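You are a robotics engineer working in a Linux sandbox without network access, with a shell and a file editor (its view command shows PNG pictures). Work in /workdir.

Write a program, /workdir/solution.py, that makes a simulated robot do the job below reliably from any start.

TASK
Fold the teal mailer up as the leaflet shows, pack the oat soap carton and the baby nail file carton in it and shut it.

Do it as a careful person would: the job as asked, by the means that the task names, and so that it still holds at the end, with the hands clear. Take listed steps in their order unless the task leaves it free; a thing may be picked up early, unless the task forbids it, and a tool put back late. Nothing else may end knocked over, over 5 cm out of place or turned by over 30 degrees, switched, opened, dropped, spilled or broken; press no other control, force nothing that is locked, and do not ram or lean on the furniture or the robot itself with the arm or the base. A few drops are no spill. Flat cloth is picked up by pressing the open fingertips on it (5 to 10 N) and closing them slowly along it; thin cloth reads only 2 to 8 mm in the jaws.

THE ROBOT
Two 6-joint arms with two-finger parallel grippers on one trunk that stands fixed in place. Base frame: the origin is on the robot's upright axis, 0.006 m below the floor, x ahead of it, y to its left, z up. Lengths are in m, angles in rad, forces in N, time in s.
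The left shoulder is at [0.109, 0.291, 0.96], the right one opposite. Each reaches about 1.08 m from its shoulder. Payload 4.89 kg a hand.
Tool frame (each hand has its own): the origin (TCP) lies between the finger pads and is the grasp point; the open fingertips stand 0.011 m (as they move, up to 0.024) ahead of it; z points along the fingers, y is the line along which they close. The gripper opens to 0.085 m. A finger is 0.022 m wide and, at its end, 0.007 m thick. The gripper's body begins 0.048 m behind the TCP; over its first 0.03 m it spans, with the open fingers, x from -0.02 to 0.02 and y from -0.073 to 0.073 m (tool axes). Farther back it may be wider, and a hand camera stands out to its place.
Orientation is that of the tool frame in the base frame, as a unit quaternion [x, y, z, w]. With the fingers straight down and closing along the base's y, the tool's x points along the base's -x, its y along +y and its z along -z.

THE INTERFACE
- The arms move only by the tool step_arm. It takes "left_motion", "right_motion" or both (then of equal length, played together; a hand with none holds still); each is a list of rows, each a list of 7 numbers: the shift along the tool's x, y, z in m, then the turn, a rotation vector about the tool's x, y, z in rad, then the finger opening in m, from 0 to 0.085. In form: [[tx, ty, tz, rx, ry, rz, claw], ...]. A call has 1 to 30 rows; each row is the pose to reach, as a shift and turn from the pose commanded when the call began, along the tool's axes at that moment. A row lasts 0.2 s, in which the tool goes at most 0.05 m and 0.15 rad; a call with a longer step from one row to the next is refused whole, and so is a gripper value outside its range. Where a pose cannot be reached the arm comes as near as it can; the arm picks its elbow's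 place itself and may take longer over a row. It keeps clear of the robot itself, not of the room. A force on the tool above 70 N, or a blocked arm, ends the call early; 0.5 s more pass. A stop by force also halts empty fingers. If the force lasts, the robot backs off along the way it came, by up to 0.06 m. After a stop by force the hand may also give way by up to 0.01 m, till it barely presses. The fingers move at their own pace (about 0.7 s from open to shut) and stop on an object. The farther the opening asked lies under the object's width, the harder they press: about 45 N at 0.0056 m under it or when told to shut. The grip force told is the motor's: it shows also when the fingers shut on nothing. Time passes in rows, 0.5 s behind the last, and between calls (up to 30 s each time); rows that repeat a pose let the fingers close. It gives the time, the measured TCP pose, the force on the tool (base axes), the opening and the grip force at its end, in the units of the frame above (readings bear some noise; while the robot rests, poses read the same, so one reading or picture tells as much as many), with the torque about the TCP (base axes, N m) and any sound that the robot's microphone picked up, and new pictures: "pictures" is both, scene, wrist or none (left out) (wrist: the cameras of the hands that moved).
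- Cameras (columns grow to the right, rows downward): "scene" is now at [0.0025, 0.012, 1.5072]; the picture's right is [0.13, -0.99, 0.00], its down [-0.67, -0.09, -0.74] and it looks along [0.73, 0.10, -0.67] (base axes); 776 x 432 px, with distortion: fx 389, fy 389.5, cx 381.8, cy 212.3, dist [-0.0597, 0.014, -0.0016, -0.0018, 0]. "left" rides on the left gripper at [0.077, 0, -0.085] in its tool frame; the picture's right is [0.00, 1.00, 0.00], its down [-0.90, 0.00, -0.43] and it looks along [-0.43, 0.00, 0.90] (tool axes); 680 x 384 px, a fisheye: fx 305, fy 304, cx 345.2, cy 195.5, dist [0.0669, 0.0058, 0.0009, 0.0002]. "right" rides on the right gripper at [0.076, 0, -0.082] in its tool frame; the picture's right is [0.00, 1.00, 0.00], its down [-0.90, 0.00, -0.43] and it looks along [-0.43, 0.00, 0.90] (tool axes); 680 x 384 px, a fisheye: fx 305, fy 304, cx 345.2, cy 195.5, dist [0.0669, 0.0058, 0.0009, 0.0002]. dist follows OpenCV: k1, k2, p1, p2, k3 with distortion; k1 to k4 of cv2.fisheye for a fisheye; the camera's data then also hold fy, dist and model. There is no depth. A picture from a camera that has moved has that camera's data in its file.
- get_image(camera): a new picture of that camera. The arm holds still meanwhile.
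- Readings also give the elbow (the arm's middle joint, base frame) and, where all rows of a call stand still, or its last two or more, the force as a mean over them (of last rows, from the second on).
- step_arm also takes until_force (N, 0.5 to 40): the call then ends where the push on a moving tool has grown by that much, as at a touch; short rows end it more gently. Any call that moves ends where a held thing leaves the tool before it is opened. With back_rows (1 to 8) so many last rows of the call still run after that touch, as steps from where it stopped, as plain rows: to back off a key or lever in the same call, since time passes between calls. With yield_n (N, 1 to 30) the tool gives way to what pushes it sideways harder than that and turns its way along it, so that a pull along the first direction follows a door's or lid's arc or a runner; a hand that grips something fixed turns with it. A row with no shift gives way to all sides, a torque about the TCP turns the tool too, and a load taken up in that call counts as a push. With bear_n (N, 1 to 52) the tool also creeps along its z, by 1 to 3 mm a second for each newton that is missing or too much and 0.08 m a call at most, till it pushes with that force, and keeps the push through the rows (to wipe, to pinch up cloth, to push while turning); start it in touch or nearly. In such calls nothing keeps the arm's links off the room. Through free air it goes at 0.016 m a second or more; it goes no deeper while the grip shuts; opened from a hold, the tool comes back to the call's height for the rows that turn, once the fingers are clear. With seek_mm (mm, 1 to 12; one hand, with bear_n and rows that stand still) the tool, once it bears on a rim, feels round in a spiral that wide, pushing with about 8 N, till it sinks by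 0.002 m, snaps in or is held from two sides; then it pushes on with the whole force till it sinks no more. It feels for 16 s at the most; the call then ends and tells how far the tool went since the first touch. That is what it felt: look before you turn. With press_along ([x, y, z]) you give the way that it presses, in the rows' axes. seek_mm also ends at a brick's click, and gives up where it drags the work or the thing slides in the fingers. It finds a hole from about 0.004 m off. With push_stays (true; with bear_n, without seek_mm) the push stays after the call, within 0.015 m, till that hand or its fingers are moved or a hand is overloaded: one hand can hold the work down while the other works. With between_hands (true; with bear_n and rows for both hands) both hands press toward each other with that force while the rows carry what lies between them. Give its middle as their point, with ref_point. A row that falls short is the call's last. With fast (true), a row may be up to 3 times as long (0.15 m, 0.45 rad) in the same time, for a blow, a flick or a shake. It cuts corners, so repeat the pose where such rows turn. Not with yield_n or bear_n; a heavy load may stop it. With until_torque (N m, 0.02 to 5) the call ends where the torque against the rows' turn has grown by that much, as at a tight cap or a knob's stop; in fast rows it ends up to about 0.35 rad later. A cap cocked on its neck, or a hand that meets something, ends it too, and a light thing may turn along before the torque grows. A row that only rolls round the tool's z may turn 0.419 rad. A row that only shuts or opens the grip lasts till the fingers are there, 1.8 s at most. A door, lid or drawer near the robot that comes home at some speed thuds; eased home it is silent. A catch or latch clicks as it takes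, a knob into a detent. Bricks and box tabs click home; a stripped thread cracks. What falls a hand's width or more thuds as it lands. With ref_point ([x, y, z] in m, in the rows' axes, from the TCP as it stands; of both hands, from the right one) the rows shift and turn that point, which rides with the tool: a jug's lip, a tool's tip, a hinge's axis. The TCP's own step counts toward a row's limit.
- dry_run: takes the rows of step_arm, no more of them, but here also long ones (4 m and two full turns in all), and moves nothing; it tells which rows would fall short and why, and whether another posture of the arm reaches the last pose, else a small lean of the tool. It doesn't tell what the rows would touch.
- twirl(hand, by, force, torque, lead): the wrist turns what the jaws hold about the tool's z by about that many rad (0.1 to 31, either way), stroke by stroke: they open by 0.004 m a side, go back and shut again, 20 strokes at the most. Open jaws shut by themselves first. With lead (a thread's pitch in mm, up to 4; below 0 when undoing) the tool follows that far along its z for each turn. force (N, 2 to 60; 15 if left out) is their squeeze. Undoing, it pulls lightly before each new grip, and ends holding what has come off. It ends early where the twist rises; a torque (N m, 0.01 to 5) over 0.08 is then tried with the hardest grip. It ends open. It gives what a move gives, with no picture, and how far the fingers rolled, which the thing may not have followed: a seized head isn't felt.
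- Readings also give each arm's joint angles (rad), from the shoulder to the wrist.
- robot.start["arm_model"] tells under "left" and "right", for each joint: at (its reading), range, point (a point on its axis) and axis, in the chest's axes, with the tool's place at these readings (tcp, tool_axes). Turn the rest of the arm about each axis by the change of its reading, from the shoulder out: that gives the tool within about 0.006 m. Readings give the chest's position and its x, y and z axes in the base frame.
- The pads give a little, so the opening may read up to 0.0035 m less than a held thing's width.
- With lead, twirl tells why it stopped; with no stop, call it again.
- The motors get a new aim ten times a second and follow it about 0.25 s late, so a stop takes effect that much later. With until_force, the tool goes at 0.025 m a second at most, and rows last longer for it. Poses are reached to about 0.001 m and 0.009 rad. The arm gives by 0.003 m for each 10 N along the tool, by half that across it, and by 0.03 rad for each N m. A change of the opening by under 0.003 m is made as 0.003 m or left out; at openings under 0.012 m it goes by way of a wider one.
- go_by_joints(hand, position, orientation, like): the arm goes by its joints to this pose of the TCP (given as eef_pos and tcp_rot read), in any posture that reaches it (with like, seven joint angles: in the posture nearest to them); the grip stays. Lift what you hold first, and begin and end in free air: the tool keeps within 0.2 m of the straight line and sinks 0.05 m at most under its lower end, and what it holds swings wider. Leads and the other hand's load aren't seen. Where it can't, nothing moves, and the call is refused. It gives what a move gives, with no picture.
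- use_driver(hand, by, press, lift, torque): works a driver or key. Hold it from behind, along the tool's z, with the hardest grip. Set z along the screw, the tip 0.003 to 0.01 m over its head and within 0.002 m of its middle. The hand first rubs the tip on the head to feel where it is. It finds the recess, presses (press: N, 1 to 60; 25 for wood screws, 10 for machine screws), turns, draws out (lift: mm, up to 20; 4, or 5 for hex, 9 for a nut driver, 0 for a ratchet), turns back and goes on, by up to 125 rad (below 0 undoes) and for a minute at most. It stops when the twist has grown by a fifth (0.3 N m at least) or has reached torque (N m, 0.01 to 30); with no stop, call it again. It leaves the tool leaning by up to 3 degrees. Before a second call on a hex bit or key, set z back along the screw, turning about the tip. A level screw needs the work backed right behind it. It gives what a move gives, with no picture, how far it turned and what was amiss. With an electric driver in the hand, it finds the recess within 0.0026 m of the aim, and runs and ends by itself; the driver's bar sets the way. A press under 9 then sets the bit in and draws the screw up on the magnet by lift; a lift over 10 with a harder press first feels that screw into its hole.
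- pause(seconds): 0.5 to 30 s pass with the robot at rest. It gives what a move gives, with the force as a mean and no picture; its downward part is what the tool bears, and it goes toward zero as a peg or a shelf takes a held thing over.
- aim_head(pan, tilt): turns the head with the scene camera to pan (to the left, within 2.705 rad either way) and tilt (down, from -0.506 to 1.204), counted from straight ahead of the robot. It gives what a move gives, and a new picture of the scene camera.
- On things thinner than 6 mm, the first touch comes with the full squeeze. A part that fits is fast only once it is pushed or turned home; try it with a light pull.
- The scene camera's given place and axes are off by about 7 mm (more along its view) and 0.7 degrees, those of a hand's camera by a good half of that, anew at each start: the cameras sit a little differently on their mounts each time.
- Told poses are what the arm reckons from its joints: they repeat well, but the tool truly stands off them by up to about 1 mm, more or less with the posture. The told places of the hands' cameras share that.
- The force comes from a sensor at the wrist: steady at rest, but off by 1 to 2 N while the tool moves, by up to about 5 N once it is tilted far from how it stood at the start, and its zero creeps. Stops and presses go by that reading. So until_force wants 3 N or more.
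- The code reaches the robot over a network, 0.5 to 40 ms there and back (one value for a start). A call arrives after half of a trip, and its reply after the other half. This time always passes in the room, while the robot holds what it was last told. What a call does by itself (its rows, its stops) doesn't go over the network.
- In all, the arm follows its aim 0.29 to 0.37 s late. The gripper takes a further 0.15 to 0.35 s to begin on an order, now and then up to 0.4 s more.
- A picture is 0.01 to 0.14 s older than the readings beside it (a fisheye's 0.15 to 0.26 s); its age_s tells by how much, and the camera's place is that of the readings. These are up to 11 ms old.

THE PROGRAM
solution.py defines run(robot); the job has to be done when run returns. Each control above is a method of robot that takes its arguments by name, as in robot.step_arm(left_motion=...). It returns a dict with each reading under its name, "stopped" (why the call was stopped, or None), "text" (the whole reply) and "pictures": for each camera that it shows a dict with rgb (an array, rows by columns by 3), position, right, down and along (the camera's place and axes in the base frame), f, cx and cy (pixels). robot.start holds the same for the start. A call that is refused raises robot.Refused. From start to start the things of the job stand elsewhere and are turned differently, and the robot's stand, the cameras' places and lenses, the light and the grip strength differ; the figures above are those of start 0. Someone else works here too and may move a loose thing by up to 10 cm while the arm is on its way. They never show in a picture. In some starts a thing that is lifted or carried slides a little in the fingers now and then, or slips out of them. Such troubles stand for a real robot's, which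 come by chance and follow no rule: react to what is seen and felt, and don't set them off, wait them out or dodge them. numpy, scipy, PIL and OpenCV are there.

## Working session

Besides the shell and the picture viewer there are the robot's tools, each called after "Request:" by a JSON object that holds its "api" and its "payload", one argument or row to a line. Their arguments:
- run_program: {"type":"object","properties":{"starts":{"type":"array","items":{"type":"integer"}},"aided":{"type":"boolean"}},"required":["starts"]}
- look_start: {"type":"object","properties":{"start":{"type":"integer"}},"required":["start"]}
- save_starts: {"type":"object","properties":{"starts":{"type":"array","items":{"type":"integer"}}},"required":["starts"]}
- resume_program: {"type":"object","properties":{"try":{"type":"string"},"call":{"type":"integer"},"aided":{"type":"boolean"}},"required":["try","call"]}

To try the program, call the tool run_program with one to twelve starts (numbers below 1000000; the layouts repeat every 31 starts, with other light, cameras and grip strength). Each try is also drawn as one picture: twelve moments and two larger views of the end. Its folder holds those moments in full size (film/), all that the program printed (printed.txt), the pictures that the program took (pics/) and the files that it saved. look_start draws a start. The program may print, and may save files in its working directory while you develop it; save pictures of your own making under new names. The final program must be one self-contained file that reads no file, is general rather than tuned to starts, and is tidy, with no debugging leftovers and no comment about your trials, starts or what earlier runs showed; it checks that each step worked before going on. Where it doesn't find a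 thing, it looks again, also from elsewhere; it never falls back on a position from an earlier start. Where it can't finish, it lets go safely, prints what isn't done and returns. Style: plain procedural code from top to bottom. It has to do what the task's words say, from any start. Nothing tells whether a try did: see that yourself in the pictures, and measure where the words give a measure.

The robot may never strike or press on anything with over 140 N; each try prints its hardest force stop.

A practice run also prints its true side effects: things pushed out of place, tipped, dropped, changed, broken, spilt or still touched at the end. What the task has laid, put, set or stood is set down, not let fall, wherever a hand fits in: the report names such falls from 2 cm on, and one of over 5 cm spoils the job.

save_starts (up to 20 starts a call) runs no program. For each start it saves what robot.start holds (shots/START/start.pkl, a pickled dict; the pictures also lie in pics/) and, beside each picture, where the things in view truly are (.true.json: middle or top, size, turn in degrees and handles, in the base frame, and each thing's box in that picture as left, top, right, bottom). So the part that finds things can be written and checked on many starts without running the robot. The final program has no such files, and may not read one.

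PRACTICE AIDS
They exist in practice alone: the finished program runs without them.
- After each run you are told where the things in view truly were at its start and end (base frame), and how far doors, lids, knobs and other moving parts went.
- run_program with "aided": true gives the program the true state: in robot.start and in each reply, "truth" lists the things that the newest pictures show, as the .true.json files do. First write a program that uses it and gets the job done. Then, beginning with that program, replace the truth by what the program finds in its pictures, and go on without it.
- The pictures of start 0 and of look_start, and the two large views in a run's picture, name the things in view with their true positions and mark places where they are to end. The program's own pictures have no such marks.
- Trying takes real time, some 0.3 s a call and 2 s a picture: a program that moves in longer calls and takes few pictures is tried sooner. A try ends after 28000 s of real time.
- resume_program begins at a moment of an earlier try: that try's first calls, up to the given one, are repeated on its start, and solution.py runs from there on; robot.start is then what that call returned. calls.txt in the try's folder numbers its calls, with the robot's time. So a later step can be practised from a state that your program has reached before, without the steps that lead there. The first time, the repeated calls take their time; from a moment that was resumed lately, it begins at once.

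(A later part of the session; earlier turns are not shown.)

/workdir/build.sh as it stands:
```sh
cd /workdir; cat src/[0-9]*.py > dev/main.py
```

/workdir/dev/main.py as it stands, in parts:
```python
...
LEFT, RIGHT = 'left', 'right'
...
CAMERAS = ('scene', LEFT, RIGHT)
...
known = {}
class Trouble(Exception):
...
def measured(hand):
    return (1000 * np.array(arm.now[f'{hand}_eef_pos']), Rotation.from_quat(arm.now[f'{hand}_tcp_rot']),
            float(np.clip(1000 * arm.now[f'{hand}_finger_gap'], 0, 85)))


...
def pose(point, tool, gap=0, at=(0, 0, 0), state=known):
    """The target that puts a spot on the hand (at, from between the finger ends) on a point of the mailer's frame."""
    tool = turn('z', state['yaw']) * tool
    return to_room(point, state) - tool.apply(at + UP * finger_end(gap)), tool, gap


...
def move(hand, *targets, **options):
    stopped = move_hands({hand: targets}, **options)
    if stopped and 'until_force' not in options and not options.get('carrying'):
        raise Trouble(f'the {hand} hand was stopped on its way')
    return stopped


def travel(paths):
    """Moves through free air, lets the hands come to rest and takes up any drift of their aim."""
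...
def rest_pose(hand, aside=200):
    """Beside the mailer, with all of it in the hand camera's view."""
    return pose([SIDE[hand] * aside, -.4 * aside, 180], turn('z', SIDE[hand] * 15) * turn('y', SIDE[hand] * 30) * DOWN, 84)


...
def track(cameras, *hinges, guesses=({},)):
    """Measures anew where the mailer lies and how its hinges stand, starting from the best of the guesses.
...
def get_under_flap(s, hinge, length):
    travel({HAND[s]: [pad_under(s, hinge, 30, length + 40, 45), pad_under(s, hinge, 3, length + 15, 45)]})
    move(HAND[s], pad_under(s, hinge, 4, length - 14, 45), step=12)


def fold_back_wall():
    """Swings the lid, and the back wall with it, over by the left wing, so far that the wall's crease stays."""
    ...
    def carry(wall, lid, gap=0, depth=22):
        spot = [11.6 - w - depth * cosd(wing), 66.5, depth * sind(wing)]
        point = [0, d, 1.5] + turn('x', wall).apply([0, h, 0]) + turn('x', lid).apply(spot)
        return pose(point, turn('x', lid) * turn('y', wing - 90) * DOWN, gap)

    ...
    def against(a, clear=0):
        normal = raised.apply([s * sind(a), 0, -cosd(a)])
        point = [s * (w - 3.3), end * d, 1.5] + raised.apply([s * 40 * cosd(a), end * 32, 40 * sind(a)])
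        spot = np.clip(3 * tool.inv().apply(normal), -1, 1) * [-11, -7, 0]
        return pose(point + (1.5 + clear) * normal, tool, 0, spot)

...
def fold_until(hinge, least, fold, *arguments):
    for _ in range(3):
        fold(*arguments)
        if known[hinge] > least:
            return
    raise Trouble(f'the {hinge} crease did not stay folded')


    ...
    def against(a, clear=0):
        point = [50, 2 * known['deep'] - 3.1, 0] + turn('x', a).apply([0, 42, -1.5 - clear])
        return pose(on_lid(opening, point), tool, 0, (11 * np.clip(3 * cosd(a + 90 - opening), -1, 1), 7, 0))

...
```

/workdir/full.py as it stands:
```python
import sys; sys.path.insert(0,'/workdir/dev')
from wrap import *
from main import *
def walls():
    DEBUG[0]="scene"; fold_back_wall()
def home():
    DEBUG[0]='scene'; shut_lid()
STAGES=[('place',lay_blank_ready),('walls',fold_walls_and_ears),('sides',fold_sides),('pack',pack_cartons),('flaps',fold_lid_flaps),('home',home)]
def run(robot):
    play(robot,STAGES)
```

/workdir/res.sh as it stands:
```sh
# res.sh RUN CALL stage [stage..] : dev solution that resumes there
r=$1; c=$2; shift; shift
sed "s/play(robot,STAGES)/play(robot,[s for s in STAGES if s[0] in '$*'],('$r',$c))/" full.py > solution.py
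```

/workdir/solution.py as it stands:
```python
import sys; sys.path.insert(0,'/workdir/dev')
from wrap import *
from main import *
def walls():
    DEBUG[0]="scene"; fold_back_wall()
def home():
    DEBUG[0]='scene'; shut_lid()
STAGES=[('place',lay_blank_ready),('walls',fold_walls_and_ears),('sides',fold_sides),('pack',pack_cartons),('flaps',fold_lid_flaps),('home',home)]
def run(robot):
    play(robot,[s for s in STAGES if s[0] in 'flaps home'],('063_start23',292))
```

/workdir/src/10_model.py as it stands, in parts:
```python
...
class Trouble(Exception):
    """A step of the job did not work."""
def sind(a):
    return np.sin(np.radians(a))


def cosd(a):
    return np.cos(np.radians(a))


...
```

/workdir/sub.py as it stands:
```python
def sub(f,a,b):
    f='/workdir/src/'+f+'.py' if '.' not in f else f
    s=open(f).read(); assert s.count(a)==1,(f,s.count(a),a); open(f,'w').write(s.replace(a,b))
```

Request:
{"api": "resume_program", "payload": {
  "try": "063_start54",
  "call": 23,
  "aided": true
}}

```text
start 54: the program ran to its end; ended at 119 s after 40 calls; force stops 0; side effects: none; picture: runs/067_start54/film.png
truly, at the start (base frame, m): teal mailer middle [0.719, 0.112, 0.741], turned -72.0 degrees; oat soap carton middle [0.893, -0.252, 0.754], turned -103.0 degrees; teal mailer inside top [0.723, 0.113, 0.742], turned -72.0 degrees; baby nail file carton middle [0.873, -0.342, 0.752], turned -103.0 degrees; teal mailer left inner wall middle [0.661, 0.297, 0.741], turned to -0.0 degrees (shut 90.0, open 0.0); teal mailer left wall top middle [0.671, 0.265, 0.741], turned to -0.0 degrees (shut 90.0, open 0.0); teal mailer left outer wall middle [0.682, 0.231, 0.741], turned to 0.0 degrees (shut 90.0, open 0.0);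 teal mailer left back ear middle [0.767, 0.248, 0.741], turned to 0.0 degrees (shut 90.0, open 0.0); teal mailer left lid wing middle [0.854, 0.265, 0.741], turned to 0.0 degrees (shut 90.0, open 0.0); teal mailer left front ear middle [0.602, 0.196, 0.741], turned to -0.0 degrees (shut 90.0, open 0.0); teal mailer back wall middle [0.803, 0.139, 0.741], turned to -0.0 degrees (shut 90.0, open 0.0); teal mailer lid middle [0.886, 0.165, 0.741], turned to -0.0 degrees (shut 90.0, open 0.0); gift tray middle [0.883, -0.297, 0.744], turned -103.0 degrees; teal mailer front wall middle [0.636, 0.086, 0.741], turned to -0.0 degrees (shut 90.0, open 0.0); teal mailer right inner wall middle [0.778, -0.073, 0.741], turned to -0.0 degrees (shut 90.0, open 0.0); teal mailer tuck flap middle [0.965, 0.19, 0.741], turned to -0.0 degrees (shut 90.0, open 0.0)
truly, at the end (base frame, m): teal mailer middle [0.686, 0.13, 0.741], turned -83.0 degrees; oat soap carton middle [0.893, -0.252, 0.754], turned -103.0 degrees; teal mailer inside top [0.69, 0.131, 0.742], turned -83.0 degrees; baby nail file carton middle [0.873, -0.342, 0.752], turned -103.0 degrees; teal mailer left inner wall middle [0.662, 0.323, 0.741], turned to -0.0 degrees (shut 90.0, open 0.0); teal mailer left wall top middle [0.666, 0.289, 0.741], turned to -0.0 degrees (shut 90.0, open 0.0); teal mailer right inner wall middle [0.711, -0.062, 0.741], turned to 0.0 degrees (shut 90.0, open 0.0); teal mailer right wall top middle [0.706, -0.028, 0.741], turned to 0.1 degrees (shut 90.0, open 0.0); teal mailer right front ear middle [0.615, 0.006, 0.741], turned to 1.2 degrees (shut 90.0, open 0.0); teal mailer left outer wall middle [0.671, 0.254, 0.741], turned to 0.1 degrees (shut 90.0, open 0.0); teal mailer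 left front ear middle [0.586, 0.234, 0.741], turned to 0.0 degrees (shut 90.0, open 0.0); teal mailer right outer wall middle [0.702, 0.006, 0.741], turned to 0.0 degrees (shut 90.0, open 0.0); teal mailer left back ear middle [0.751, 0.254, 0.76], turned to 0.0 degrees (shut 90.0, open 0.0); teal mailer left lid wing middle [0.812, 0.25, 0.825], turned to 28.1 degrees (shut 90.0, open 0.0); teal mailer right back ear middle [0.78, 0.026, 0.76], turned to -0.3 degrees (shut 90.0, open 0.0); teal mailer right lid wing middle [0.845, 0.044, 0.817], turned to 0.3 degrees (shut 90.0, open 0.0)
truly, parts that move: teal mailer left inner wall turns from 90 (shut) to 0 (open) degrees: -0 at the start, -0 to -0 on the way, -0 at the end; teal mailer left wall top turns from 90 (shut) to 0 (open) degrees: -0 at the start, -0 to -0 on the way, -0 at the end; teal mailer left outer wall turns from 90 (shut) to 0 (open) degrees: 0 at the start, 0 to 0.2 on the way, 0.1 at the end; teal mailer left back ear turns from 90 (shut) to 0 (open) degrees: 0 at the start, 0 to 0 on the way, 0 at the end; teal mailer left lid wing turns from 90 (shut) to 0 (open) degrees: 0 at the start, 0 to 52.6 on the way, 28.1 at the end; teal mailer left front ear turns from 90 (shut) to 0 (open) degrees: -0 at the start, -0 to -0 on the way, 0 at the end; teal mailer back wall turns from 90 (shut) to 0 (open) degrees: -0 at the start, -0 to 101.6 on the way, 40.1 at the end; teal mailer lid turns from 90 (shut) to 0 (open) degrees: -0 at the start, -14.6 to 1.2 on the way, 0.6 at the end
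```

```bash
cd /workdir && sed -n '/get_under/,$p' runs/067_start54/log.txt | cut -c1-200; sh res.sh 063_start23 $(grep -oP '== flaps @\K\d+' runs/063_start23/log.txt) flaps home; tail -1 solution.py
```

```text
48 get_under_flap:854 l[-136.9 186.8 20.4] F[-1.2 0.3 3.8] g44.0/0.0 
49 get_under_flap:855 l[-108.6 186.3 19.9] F[-4.4 0.2 7.6] g44.0/0.5 
50 fold_back_wall:878 l[-93.1 185.1 17.8] F[3.1 -1.3 1.5] g3.2/23.5 M[-2.1 0.5 1.5 0.6 0. ] lw=53 back=2
51 fold_back_wall:883 l[-95.6 25.1 124.9] F[-3.9 1.9 24.2] g8.0/28.8 M[-2.5 -4.5 1.5 3.6 0. ] lw=48 back=102 lid=-15
52 fold_back_wall:883 l[-95.6 25.1 124.8] F[-4. 1.7 24. ] g8.0/28.7 
53 fold_back_wall:886 l[-93.4 135.3 105. ] F[0. -2.6 -8.2] g3.5/24.2 M[-4.5 -4.4 4.5 0.6 2. ] lw=51 ro=3 rfe=2 lid=-10 back=48
54 fold_back_wall:886 l[-96.3 27.5 123.3] F[-5.8 4.4 23.3] g6.7/28.0 M[-2.5 -17.5 1.5 3.6 0. ] ro=-0 back=91
55 fold_back_wall:886 l[-96.4 27.5 123.3] F[-5.9 4.3 23.2] g6.7/28.3 
56 fold_back_wall:887 l[-97.3 94.6 126.8] F[-1.3 0.2 -0.8] g49.6/0.7 M[-1.4 -16.6 1.5 2.6 0. ] lw=34 lid=1 back=54
57 fold_back_wall:888 l[-200.1 -80.4 179.5] F[0.1 -0.5 1. ] g84.8/0.1 M[-1.5 -17.6 1.5 2.6 0. ] back=40
58 lift_off:630 r[46.6 -28.3 28.1] F[-0.6 -0.3 -2. ] g62.7/0.0 STOP stopped in row 3 (right hand): the held thing left the tool 
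59 lift_off:630 r[45.8 -28. 67.3] F[-0.5 -0.2 -1.5] g59.5/0.0 
60 withdraw:638 r[200.2 -79.6 180.1] F[0.5 -1.2 -0.9] g84.8/0.0 lw=28
63 TRACK 0.01 M[-0.1 0.4 1.5 -0.2 0. ]
== END @63 t=119 real=161
    play(robot,[s for s in STAGES if s[0] in 'flaps home'],('063_start23',292))
```

```bash
cd /workdir && python - <<'E'
from sub import sub
sub('60_fold',"""    swing = [carry(a, tilt * sind(a * 90 / peak)) for a in np.linspace(0, peak, 21)]
    move(LEFT, *swing, wait=20)
    if measured(LEFT)[2] > 4.5:
        # Stiff card pries the jaws apart instead of bending; each swing softens it.
        move(LEFT, *swing[::-1], *swing, wait=20)
    move(LEFT, *[carry(*angles) for angles in np.linspace((peak, tilt), (80, 50), 9)], *[carry(80, 50, 50, 26)] * 2)
    travel({LEFT: [carry(80, 50, 50, 85), rest_pose(LEFT)]})
""","""    # Bending both creases at once would pry the jaws apart, so first the wall's is broken and then the lid's.
    stages = (0, 0), (95, 90), (45, 0), (136, 63), (80, 50)
    for start, end, wait in zip(stages, stages[1:], (5, 0, 20, 0)):
        move(LEFT, *[carry(*angles) for angles in np.linspace(start, end, 14)], wait=wait)
    travel({LEFT: [*[carry(80, 50, 50, depth) for depth in (26, 26, 85)], rest_pose(LEFT)]})
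""")
sub('60_fold',"    peak, tilt, wing = 136, 63, 53\n","    wing, along = 53, 66.5\n")
sub('60_fold',"depth * cosd(wing), 66.5, depth","depth * cosd(wing), along, depth")
sub('60_fold',"""    get_under_flap(-1, hinge, 54.8)
""","""    hinge[1] = d + h + along
    get_under_flap(-1, hinge, 54.8)
""")
sub('60_fold',"fold_until('back', 40, fold_back_wall)","fold_back_wall()")
sub('60_fold',"""    track(CAMERAS, 'back', 'lid', 'left wing')
""","""    track(CAMERAS, 'back', 'lid', 'left wing')
    if known['back'] < 50:
        raise Trouble('the back crease did not stay folded')
""")
E
sh build.sh; sh res.sh 063_start54 23 walls; sed -i "s/('walls',fold_walls_and_ears)/('walls',walls)/" solution.py
```

```text
(no output)
```

Request:
{"api": "resume_program", "payload": {
  "try": "063_start54",
  "call": 23,
  "aided": true
}}

```text
start 54: the program ran to its end; ended at 109 s after 39 calls; force stops 0; side effects: none; picture: runs/068_start54/film.png
truly, at the start (base frame, m): teal mailer middle [0.719, 0.112, 0.741], turned -72.0 degrees; oat soap carton middle [0.893, -0.252, 0.754], turned -103.0 degrees; teal mailer inside top [0.723, 0.113, 0.742], turned -72.0 degrees; baby nail file carton middle [0.873, -0.342, 0.752], turned -103.0 degrees; teal mailer left inner wall middle [0.661, 0.297, 0.741], turned to -0.0 degrees (shut 90.0, open 0.0); teal mailer left wall top middle [0.671, 0.265, 0.741], turned to -0.0 degrees (shut 90.0, open 0.0); teal mailer left outer wall middle [0.682, 0.231, 0.741], turned to 0.0 degrees (shut 90.0, open 0.0); teal mailer left back ear middle [0.767, 0.248, 0.741], turned to 0.0 degrees (shut 90.0, open 0.0); teal mailer left lid wing middle [0.854, 0.265, 0.741], turned to 0.0 degrees (shut 90.0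, open 0.0); teal mailer left front ear middle [0.602, 0.196, 0.741], turned to -0.0 degrees (shut 90.0, open 0.0); teal mailer back wall middle [0.803, 0.139, 0.741], turned to -0.0 degrees (shut 90.0, open 0.0); teal mailer lid middle [0.886, 0.165, 0.741], turned to -0.0 degrees (shut 90.0, open 0.0); gift tray middle [0.883, -0.297, 0.744], turned -103.0 degrees; teal mailer front wall middle [0.636, 0.086, 0.741], turned to -0.0 degrees (shut 90.0, open 0.0); teal mailer right inner wall middle [0.778, -0.073, 0.741], turned to -0.0 degrees (shut 90.0, open 0.0); teal mailer tuck flap middle [0.965, 0.19, 0.741], turned to -0.0 degrees (shut 90.0, open 0.0)
truly, at the end (base frame, m): teal mailer middle [0.7, 0.132, 0.741], turned -84.0 degrees; oat soap carton middle [0.893, -0.252, 0.754], turned -103.0 degrees; teal mailer inside top [0.704, 0.133, 0.742], turned -84.0 degrees; baby nail file carton middle [0.873, -0.342, 0.752], turned -103.0 degrees; teal mailer left inner wall middle [0.68, 0.325, 0.741], turned to -0.0 degrees (shut 90.0, open 0.0); teal mailer left wall top middle [0.684, 0.291, 0.741], turned to 0.0 degrees (shut 90.0, open 0.0); teal mailer right inner wall middle [0.72, -0.061, 0.741], turned to -0.0 degrees (shut 90.0, open 0.0); teal mailer right front ear middle [0.625, 0.009, 0.741], turned to 0.1 degrees (shut 90.0, open 0.0); teal mailer left front ear middle [0.602, 0.238, 0.741], turned to 0.0 degrees (shut 90.0, open 0.0); teal mailer right wall top middle [0.716, -0.027, 0.741], turned to -0.0 degrees (shut 90.0, open 0.0); teal mailer left outer wall middle [0.687, 0.256, 0.741], turned to 0.0 degrees (shut 90.0, open 0.0); teal mailer right outer wall middle [0.713, 0.008, 0.741], turned to 0.1 degrees (shut 90.0, open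 0.0); teal mailer left back ear middle [0.756, 0.254, 0.768], turned to 0.0 degrees (shut 90.0, open 0.0); teal mailer left lid wing middle [0.807, 0.246, 0.841], turned to 28.8 degrees (shut 90.0, open 0.0); teal mailer right back ear middle [0.78, 0.025, 0.768], turned to 0.2 degrees (shut 90.0, open 0.0); teal mailer right lid wing middle [0.835, 0.04, 0.833], turned to 0.3 degrees (shut 90.0, open 0.0)
truly, parts that move: teal mailer left inner wall turns from 90 (shut) to 0 (open) degrees: -0 at the start, -0 to -0 on the way, -0 at the end; teal mailer left wall top turns from 90 (shut) to 0 (open) degrees: -0 at the start, -0 to -0 on the way, 0 at the end; teal mailer left outer wall turns from 90 (shut) to 0 (open) degrees: 0 at the start, 0 to 0 on the way, 0 at the end; teal mailer left back ear turns from 90 (shut) to 0 (open) degrees: 0 at the start, 0 to 0 on the way, 0 at the end; teal mailer left lid wing turns from 90 (shut) to 0 (open) degrees: 0 at the start, 0 to 53.2 on the way, 28.8 at the end; teal mailer left front ear turns from 90 (shut) to 0 (open) degrees: -0 at the start, -0 to -0 on the way, 0 at the end; teal mailer back wall turns from 90 (shut) to 0 (open) degrees: -0 at the start, -0 to 128.2 on the way, 66.2 at the end; teal mailer lid turns from 90 (shut) to 0 (open) degrees: -0 at the start, -61.3 to 0.3 on the way, -27.9 at the end
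```

```bash
cd /workdir && sed -n '/get_under/,$p' runs/068_start54/log.txt | cut -c1-200; sh res.sh 063_start23 292 flaps home; tail -1 solution.py
```

```text
48 get_under_flap:854 l[-136.9 185.5 20.3] F[-0.6 0.3 3.5] g44.0/0.1 
49 get_under_flap:855 l[-108.5 186.1 20.3] F[-5.1 -0.4 8.9] g44.0/0.1 
50 fold_back_wall:879 l[-93.1 185.2 17.6] F[2.8 -0.8 1.6] g3.2/23.8 M[-1.7 -0.2 1.5 0. 0. ] lw=52
51 fold_back_wall:886 l[-94.1 33.4 132.1] F[0.6 4.6 5.2] g3.2/23.7 M[-2.8 -1.1 1.5 1. 0. ] back=94
52 fold_back_wall:886 l[-94.9 167.7 63.1] F[-2. -0.2 -3.1] g4.0/24.6 M[-1.7 -0.2 1.5 1. 0. ] lid=-33 back=40
53 fold_back_wall:886 l[-95. 23.8 118.2] F[-3.6 1. 8.6] g3.2/23.9 M[-1.9 -3.2 1.5 3. 0. ] lw=50 back=128 lid=-61
54 fold_back_wall:886 l[-95. 23.8 118.1] F[-3.6 1. 7.9] g3.2/23.7 
55 fold_back_wall:886 l[-95.3 95. 124.5] F[-3.6 -1.5 -7.3] g3.2/23.9 M[-0.8 -2.2 1.5 2. 0. ] back=78 lid=-26
56 fold_back_wall:887 l[-199.5 -79.7 179.5] F[-0.1 -0.5 1.1] g84.8/0.0 back=66
57 lift_off:630 r[45.4 -29.3 18.3] F[-0.4 0.3 -0.2] g58.4/0.1 STOP stopped in row 3 (right hand): the held thing left the tool M[-1. -4.2 1.5 2. 0. ]
58 lift_off:630 r[46. -28.5 44.8] F[-0.6 -0.1 -1.4] g60.5/0.1 
59 withdraw:638 r[199.6 -80. 180.8] F[0.3 -1. -0.8] g84.5/0.0 lw=29
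62 TRACK 0.01 M[-0.4 1.2 1.5 0.1 0. ]
== END @62 t=109 real=134
    play(robot,[s for s in STAGES if s[0] in 'flaps home'],('063_start23',292))
```

Request:
{"api": "resume_program", "payload": {
  "try": "063_start23",
  "call": 292,
  "aided": true
}}

```text
start 23: the program ran to its end; ended at 643 s after 58 calls; force stops 0; side effects: none; picture: runs/069_start23/film.png
truly, at the start (base frame, m): teal mailer middle [0.719, 0.112, 0.741], turned -72.0 degrees; oat soap carton middle [0.893, -0.252, 0.754], turned -103.0 degrees; teal mailer inside top [0.723, 0.113, 0.742], turned -72.0 degrees; baby nail file carton middle [0.873, -0.342, 0.752], turned -103.0 degrees; teal mailer left front ear middle [0.602, 0.196, 0.741], turned to -0.0 degrees (shut 90.0, open 0.0); teal mailer left outer wall middle [0.682, 0.231, 0.741], turned to 0.0 degrees (shut 90.0, open 0.0); teal mailer left wall top middle [0.671, 0.265, 0.741], turned to -0.0 degrees (shut 90.0, open 0.0); teal mailer left inner wall middle [0.661, 0.297, 0.741], turned to -0.0 degrees (shut 90.0, open 0.0); teal mailer front wall middle [0.636, 0.086, 0.741], turned to -0.0 degrees (shut 90.0, open 0.0); teal mailer left back ear middle [0.767, 0.248, 0.741], turned to 0.0 degrees (shut 90.0, open 0.0); teal mailer back wall middle [0.803, 0.139, 0.741], turned to -0.0 degrees (shut 90.0, open 0.0); teal mailer right front ear middle [0.671, -0.024, 0.741], turned to -0.0 degrees (shut 90.0, open 0.0); teal mailer left lid wing middle [0.854, 0.265, 0.741], turned to 0.0 degrees (shut 90.0, open 0.0); teal mailer right outer wall middle [0.757, -0.007, 0.741], turned to 0.0 degrees (shut 90.0, open 0.0); teal mailer right inner wall middle [0.778, -0.073, 0.741], turned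 to -0.0 degrees (shut 90.0, open 0.0); teal mailer lid middle [0.886, 0.165, 0.741], turned to -0.0 degrees (shut 90.0, open 0.0)
truly, at the end (base frame, m): teal mailer middle [0.762, 0.154, 0.741], turned -96.0 degrees; teal mailer left wall top middle [0.771, 0.244, 0.804], turned to 79.3 degrees (shut 90.0, open 0.0); teal mailer right wall top middle [0.754, 0.064, 0.804], turned to 79.6 degrees (shut 90.0, open 0.0); teal mailer left outer wall middle [0.771, 0.247, 0.772], turned to 89.7 degrees (shut 90.0, open 0.0); teal mailer right outer wall middle [0.753, 0.061, 0.772], turned to 89.7 degrees (shut 90.0, open 0.0); teal mailer left inner wall middle [0.771, 0.24, 0.774], turned to 99.9 degrees (shut 90.0, open 0.0); teal mailer right inner wall middle [0.754, 0.068, 0.774], turned to 100.1 degrees (shut 90.0, open 0.0); teal mailer lid middle [0.763, 0.154, 0.801], turned to 91.3 degrees (shut 90.0, open 0.0); teal mailer front wall middle [0.706, 0.159, 0.772], turned to 89.3 degrees (shut 90.0, open 0.0); gift tray middle [0.883, -0.297, 0.744], turned -103.0 degrees
truly, parts that move: teal mailer left front ear turns from 90 (shut) to 0 (open) degrees: -0 at the start, -0 to 144.2 on the way, 89.5 at the end; teal mailer left outer wall turns from 90 (shut) to 0 (open) degrees: 0 at the start, 0 to 90.4 on the way, 89.7 at the end; teal mailer left wall top turns from 90 (shut) to 0 (open) degrees: -0 at the start, -0.4 to 80.6 on the way, 79.3 at the end; teal mailer left inner wall turns from 90 (shut) to 0 (open) degrees: -0 at the start, -0 to 139.1 on the way, 99.9 at the end; teal mailer front wall turns from 90 (shut) to 0 (open) degrees: -0 at the start, -0 to 127.9 on the way, 89.3 at the end; teal mailer left back ear turns from 90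 (shut) to 0 (open) degrees: 0 at the start, 0 to 143.7 on the way, 89.5 at the end; teal mailer back wall turns from 90 (shut) to 0 (open) degrees: -0 at the start, -0 to 127.6 on the way, 91 at the end; teal mailer right front ear turns from 90 (shut) to 0 (open) degrees: -0 at the start, -0 to 142.4 on the way, 89.5 at the end
```

```bash
cd /workdir && sed -n '/fold_tuck/,$p' runs/069_start23/log.txt | cut -c1-200
```

```text
306 fold_tuck_flap:1356 l[57. 81.9 218. ] F[-1.1 1.3 0.2] g0.0/69.7 M[-6.3 18.3 1.2 -10.9 0. ]
307 fold_tuck_flap:1357 l[56.2 10.2 172. ] F[-2.1 2.5 4.4] g0.0/70.0 M[2. 1.4 1.2 0.1 0. ] soap[32. 10.3 14.7 -0.9 0. ] file[-34.2 11.1 12.7 1.1 0. ] rw=11 tuck=98
308 fold_tuck_flap:1358 l[-169.9 29.9 245.4] F[-1.2 0.9 0.1] g64.4/0.1 M[-6.4 17.3 1.2 -10.9 0. ] soap[24.1 21.2 14.7 -10.9 0. ] file[-40.9 33.9 12.7 -9.9 0. ] rw=1 tuck=55
311 see M[-0.3 -0.6 1.2 -0.5 0. ]
311 TRACK 0.09 M[-0.1 -0.3 1.2 -0.3 0. ]
312 pinch_wing:1321 l[-147.9 24.3 180.7] F[-1.7 1.4 0.8] g64.4/0.1 M[-1.2 1.6 1.2 -1.3 0. ]
314 TRACK 0.09 M[-1.8 -0.3 1.2 -0.5 0. ]
315 pinch_wing:1323 l[-108.6 45.5 126.5] F[-1.2 1.2 0.9] g2.9/81.8 M[-1.9 0.7 1.2 -0.5 0. ] file[-39. 10.2 12.7 -0.5 0. ]
316 swing_lid:1343 l[-79.8 38.5 131. ] F[-1.5 -0.4 -0.9] g2.9/82.5 r[79.6 39.3 129.9] F[0.2 1.2 -0.6] g2.9/82.1 M[0.1 0.9 1.2 -0.5 0. ] rw=94 lw=94 lid=-10
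317 swing_lid:1343 l[-79.7 17. 120.7] F[-3.7 -0.5 1.5] g2.9/81.5 r[80. 17.8 120.2] F[0.7 0.9 0.8] g2.9/82.0 lid=9
318 swing_lid:1343 l[-79.8 -4. 97.8] F[-2.7 -0.6 2.8] g2.9/81.5 r[80.2 -3.2 97.3] F[-0.4 2. 3.2] g2.9/81.6 file[-37.6 6.3 12.7 0.5 0. ] lid=35
== home @318 t=584 real=136
319 let_wing_go:1336 l[-120.7 -45.3 109.4] F[-2.6 -0.4 -1.3] g14.0/0.0 lw=87
320 shut_lid:1424 l[-200.1 -80.1 180.1] F[-1.3 1.1 1. ] g83.9/0.1 
322 TRACK 0.08 M[-0.9 0. 1.2 -0.2 0. ]
323 shut_lid:1431 l[0.3 -7.9 166.3] F[-0.7 2. 0.2] g56.9/0.0 
324 shut_lid:1432 l[10.2 -14.7 138.7] F[-1.5 2. 3. ] g56.9/0.4 M[-0.8 -1. 1.2 0.8 0. ] tuck=73
325 let_wing_go:1336 r[119.8 -45.3 109.2] F[-0.1 1.3 0.2] g14.0/0.1 M[-0.9 0. 1.2 0.8 0. ] rw=87
326 pin_mailer:1395 r[156.9 -0.4 114. ] F[0.1 0.3 0.7] g72.4/0.0 M[-0.9 0. 1.2 -0.2 0. ]
329 see M[1.2 -0.3 1.2 -0.6 0. ]
329 TRACK 0.04 M[1.2 -0.4 1.2 -0.4 0. ] front 94/90 rw 92/87
330 hold_down:615 r[97.6 0.1 74. ] F[-0.2 0.7 0.6] g72.4/0.1 M[1.1 0.6 1.2 -0.4 0. ]
331 hold_down:616 r[97.7 0.4 65.8] F[-0.2 1. 1.5] g72.4/0.4 STOP M[1.1 0.6 1.2 0.6 0. ]
332 hold_down:618 r[95.9 1.4 64.8] F[1.9 -3.2 31.4] g74.2/18.6 M[0. 1.5 1.2 0.6 0. ] tuck=70
333 steer_tuck_flap_in:1403 l[10.3 -16.3 136.5] F[-0.1 0.9 2.1] g54.0/0.2 tuck=78
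334 steer_tuck_flap_in:1403 l[10.4 -19. 130.2] F[-1.4 0.5 2.7] g50.0/0.6 M[-0.1 2.5 1.2 0.6 0. ] file[-37.8 7.8 12.7 1.6 0. ] tuck=86 lid=40
335 steer_tuck_flap_in:1403 l[10.4 -21.4 120.6] F[-1.3 -1. 3.2] g44.3/1.4 tuck=99 lid=46
336 steer_tuck_flap_in:1403 l[9.8 -23.5 109.7] F[-1.9 -2. 2.8] g38.5/0.9 M[-0.2 3.5 1.2 0.6 0. ] tuck=111 lid=53
337 steer_tuck_flap_in:1403 l[10.1 -29.1 98. ] F[-2.4 -1.4 2.5] g38.5/0.9 lid=60
338 steer_tuck_flap_in:1403 l[9.9 -33. 87.8] F[-1.9 -1.9 2.5] g39.2/2.8 tuck=109 lid=66
339 steer_tuck_flap_in:1406 l[10.3 -48.3 92.1] F[-1.3 0.6 2. ] g60.8/0.1 tuck=102 lid=73
340 shut_lid:1439 l[9.9 -49.9 66.8] F[-1. 0.9 7.8] g60.8/2.2 tuck=88 lid=91
341 lift_off:630 l[9.3 -50.2 82.9] F[-1. 1.3 0.3] g60.8/0.1 
342 withdraw:638 l[-200.4 -79.6 180.6] F[-1.6 1.5 0.7] g85.0/0.1 
343 lift_off:630 r[96.6 0. 65.2] F[0.2 0.8 8. ] g72.0/0.8 STOP stopped in row 3 (right hand): the held thing left the tool M[-1. 1.4 1.2 -0.4 0. ]
344 lift_off:630 r[95.4 1.5 84.1] F[0.2 0.5 0.2] g72.0/0.2 
345 withdraw:638 r[200.2 -80.2 179.9] F[0.2 0.6 1. ] g83.9/0.0 
346 lid_is_shut:1414 l[-200.6 20.9 50.3] F[-1.9 2.8 1.4] g85.0/0.0 
349 TRACK 0.06 M[0.4 0.1 1.2 -0.7 0. ]
350 lid_is_shut:1418 l[-200.1 -80. 180.6] F[-1.7 0.9 1. ] g85.0/0.1 
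== END @350 t=643 real=254
```

```bash
cd /workdir
python - <<'E'
from sub import sub
sub('60_fold',"wing, along = 53, 66.5","wing, along = 53, 52")
sub('80_lid',"pose([45, 85, 255], tool), against(0, 12)","pose([45, 92, 250], tool), against(0, 21)")
sub('80_lid',"(44, 105), (37, 118), (29, 118), (22, 116)","(44, 106), (37, 120), (29, 121), (22, 117)")
E
sh build.sh; cp full.py solution.py
```

```text
(no output)
```

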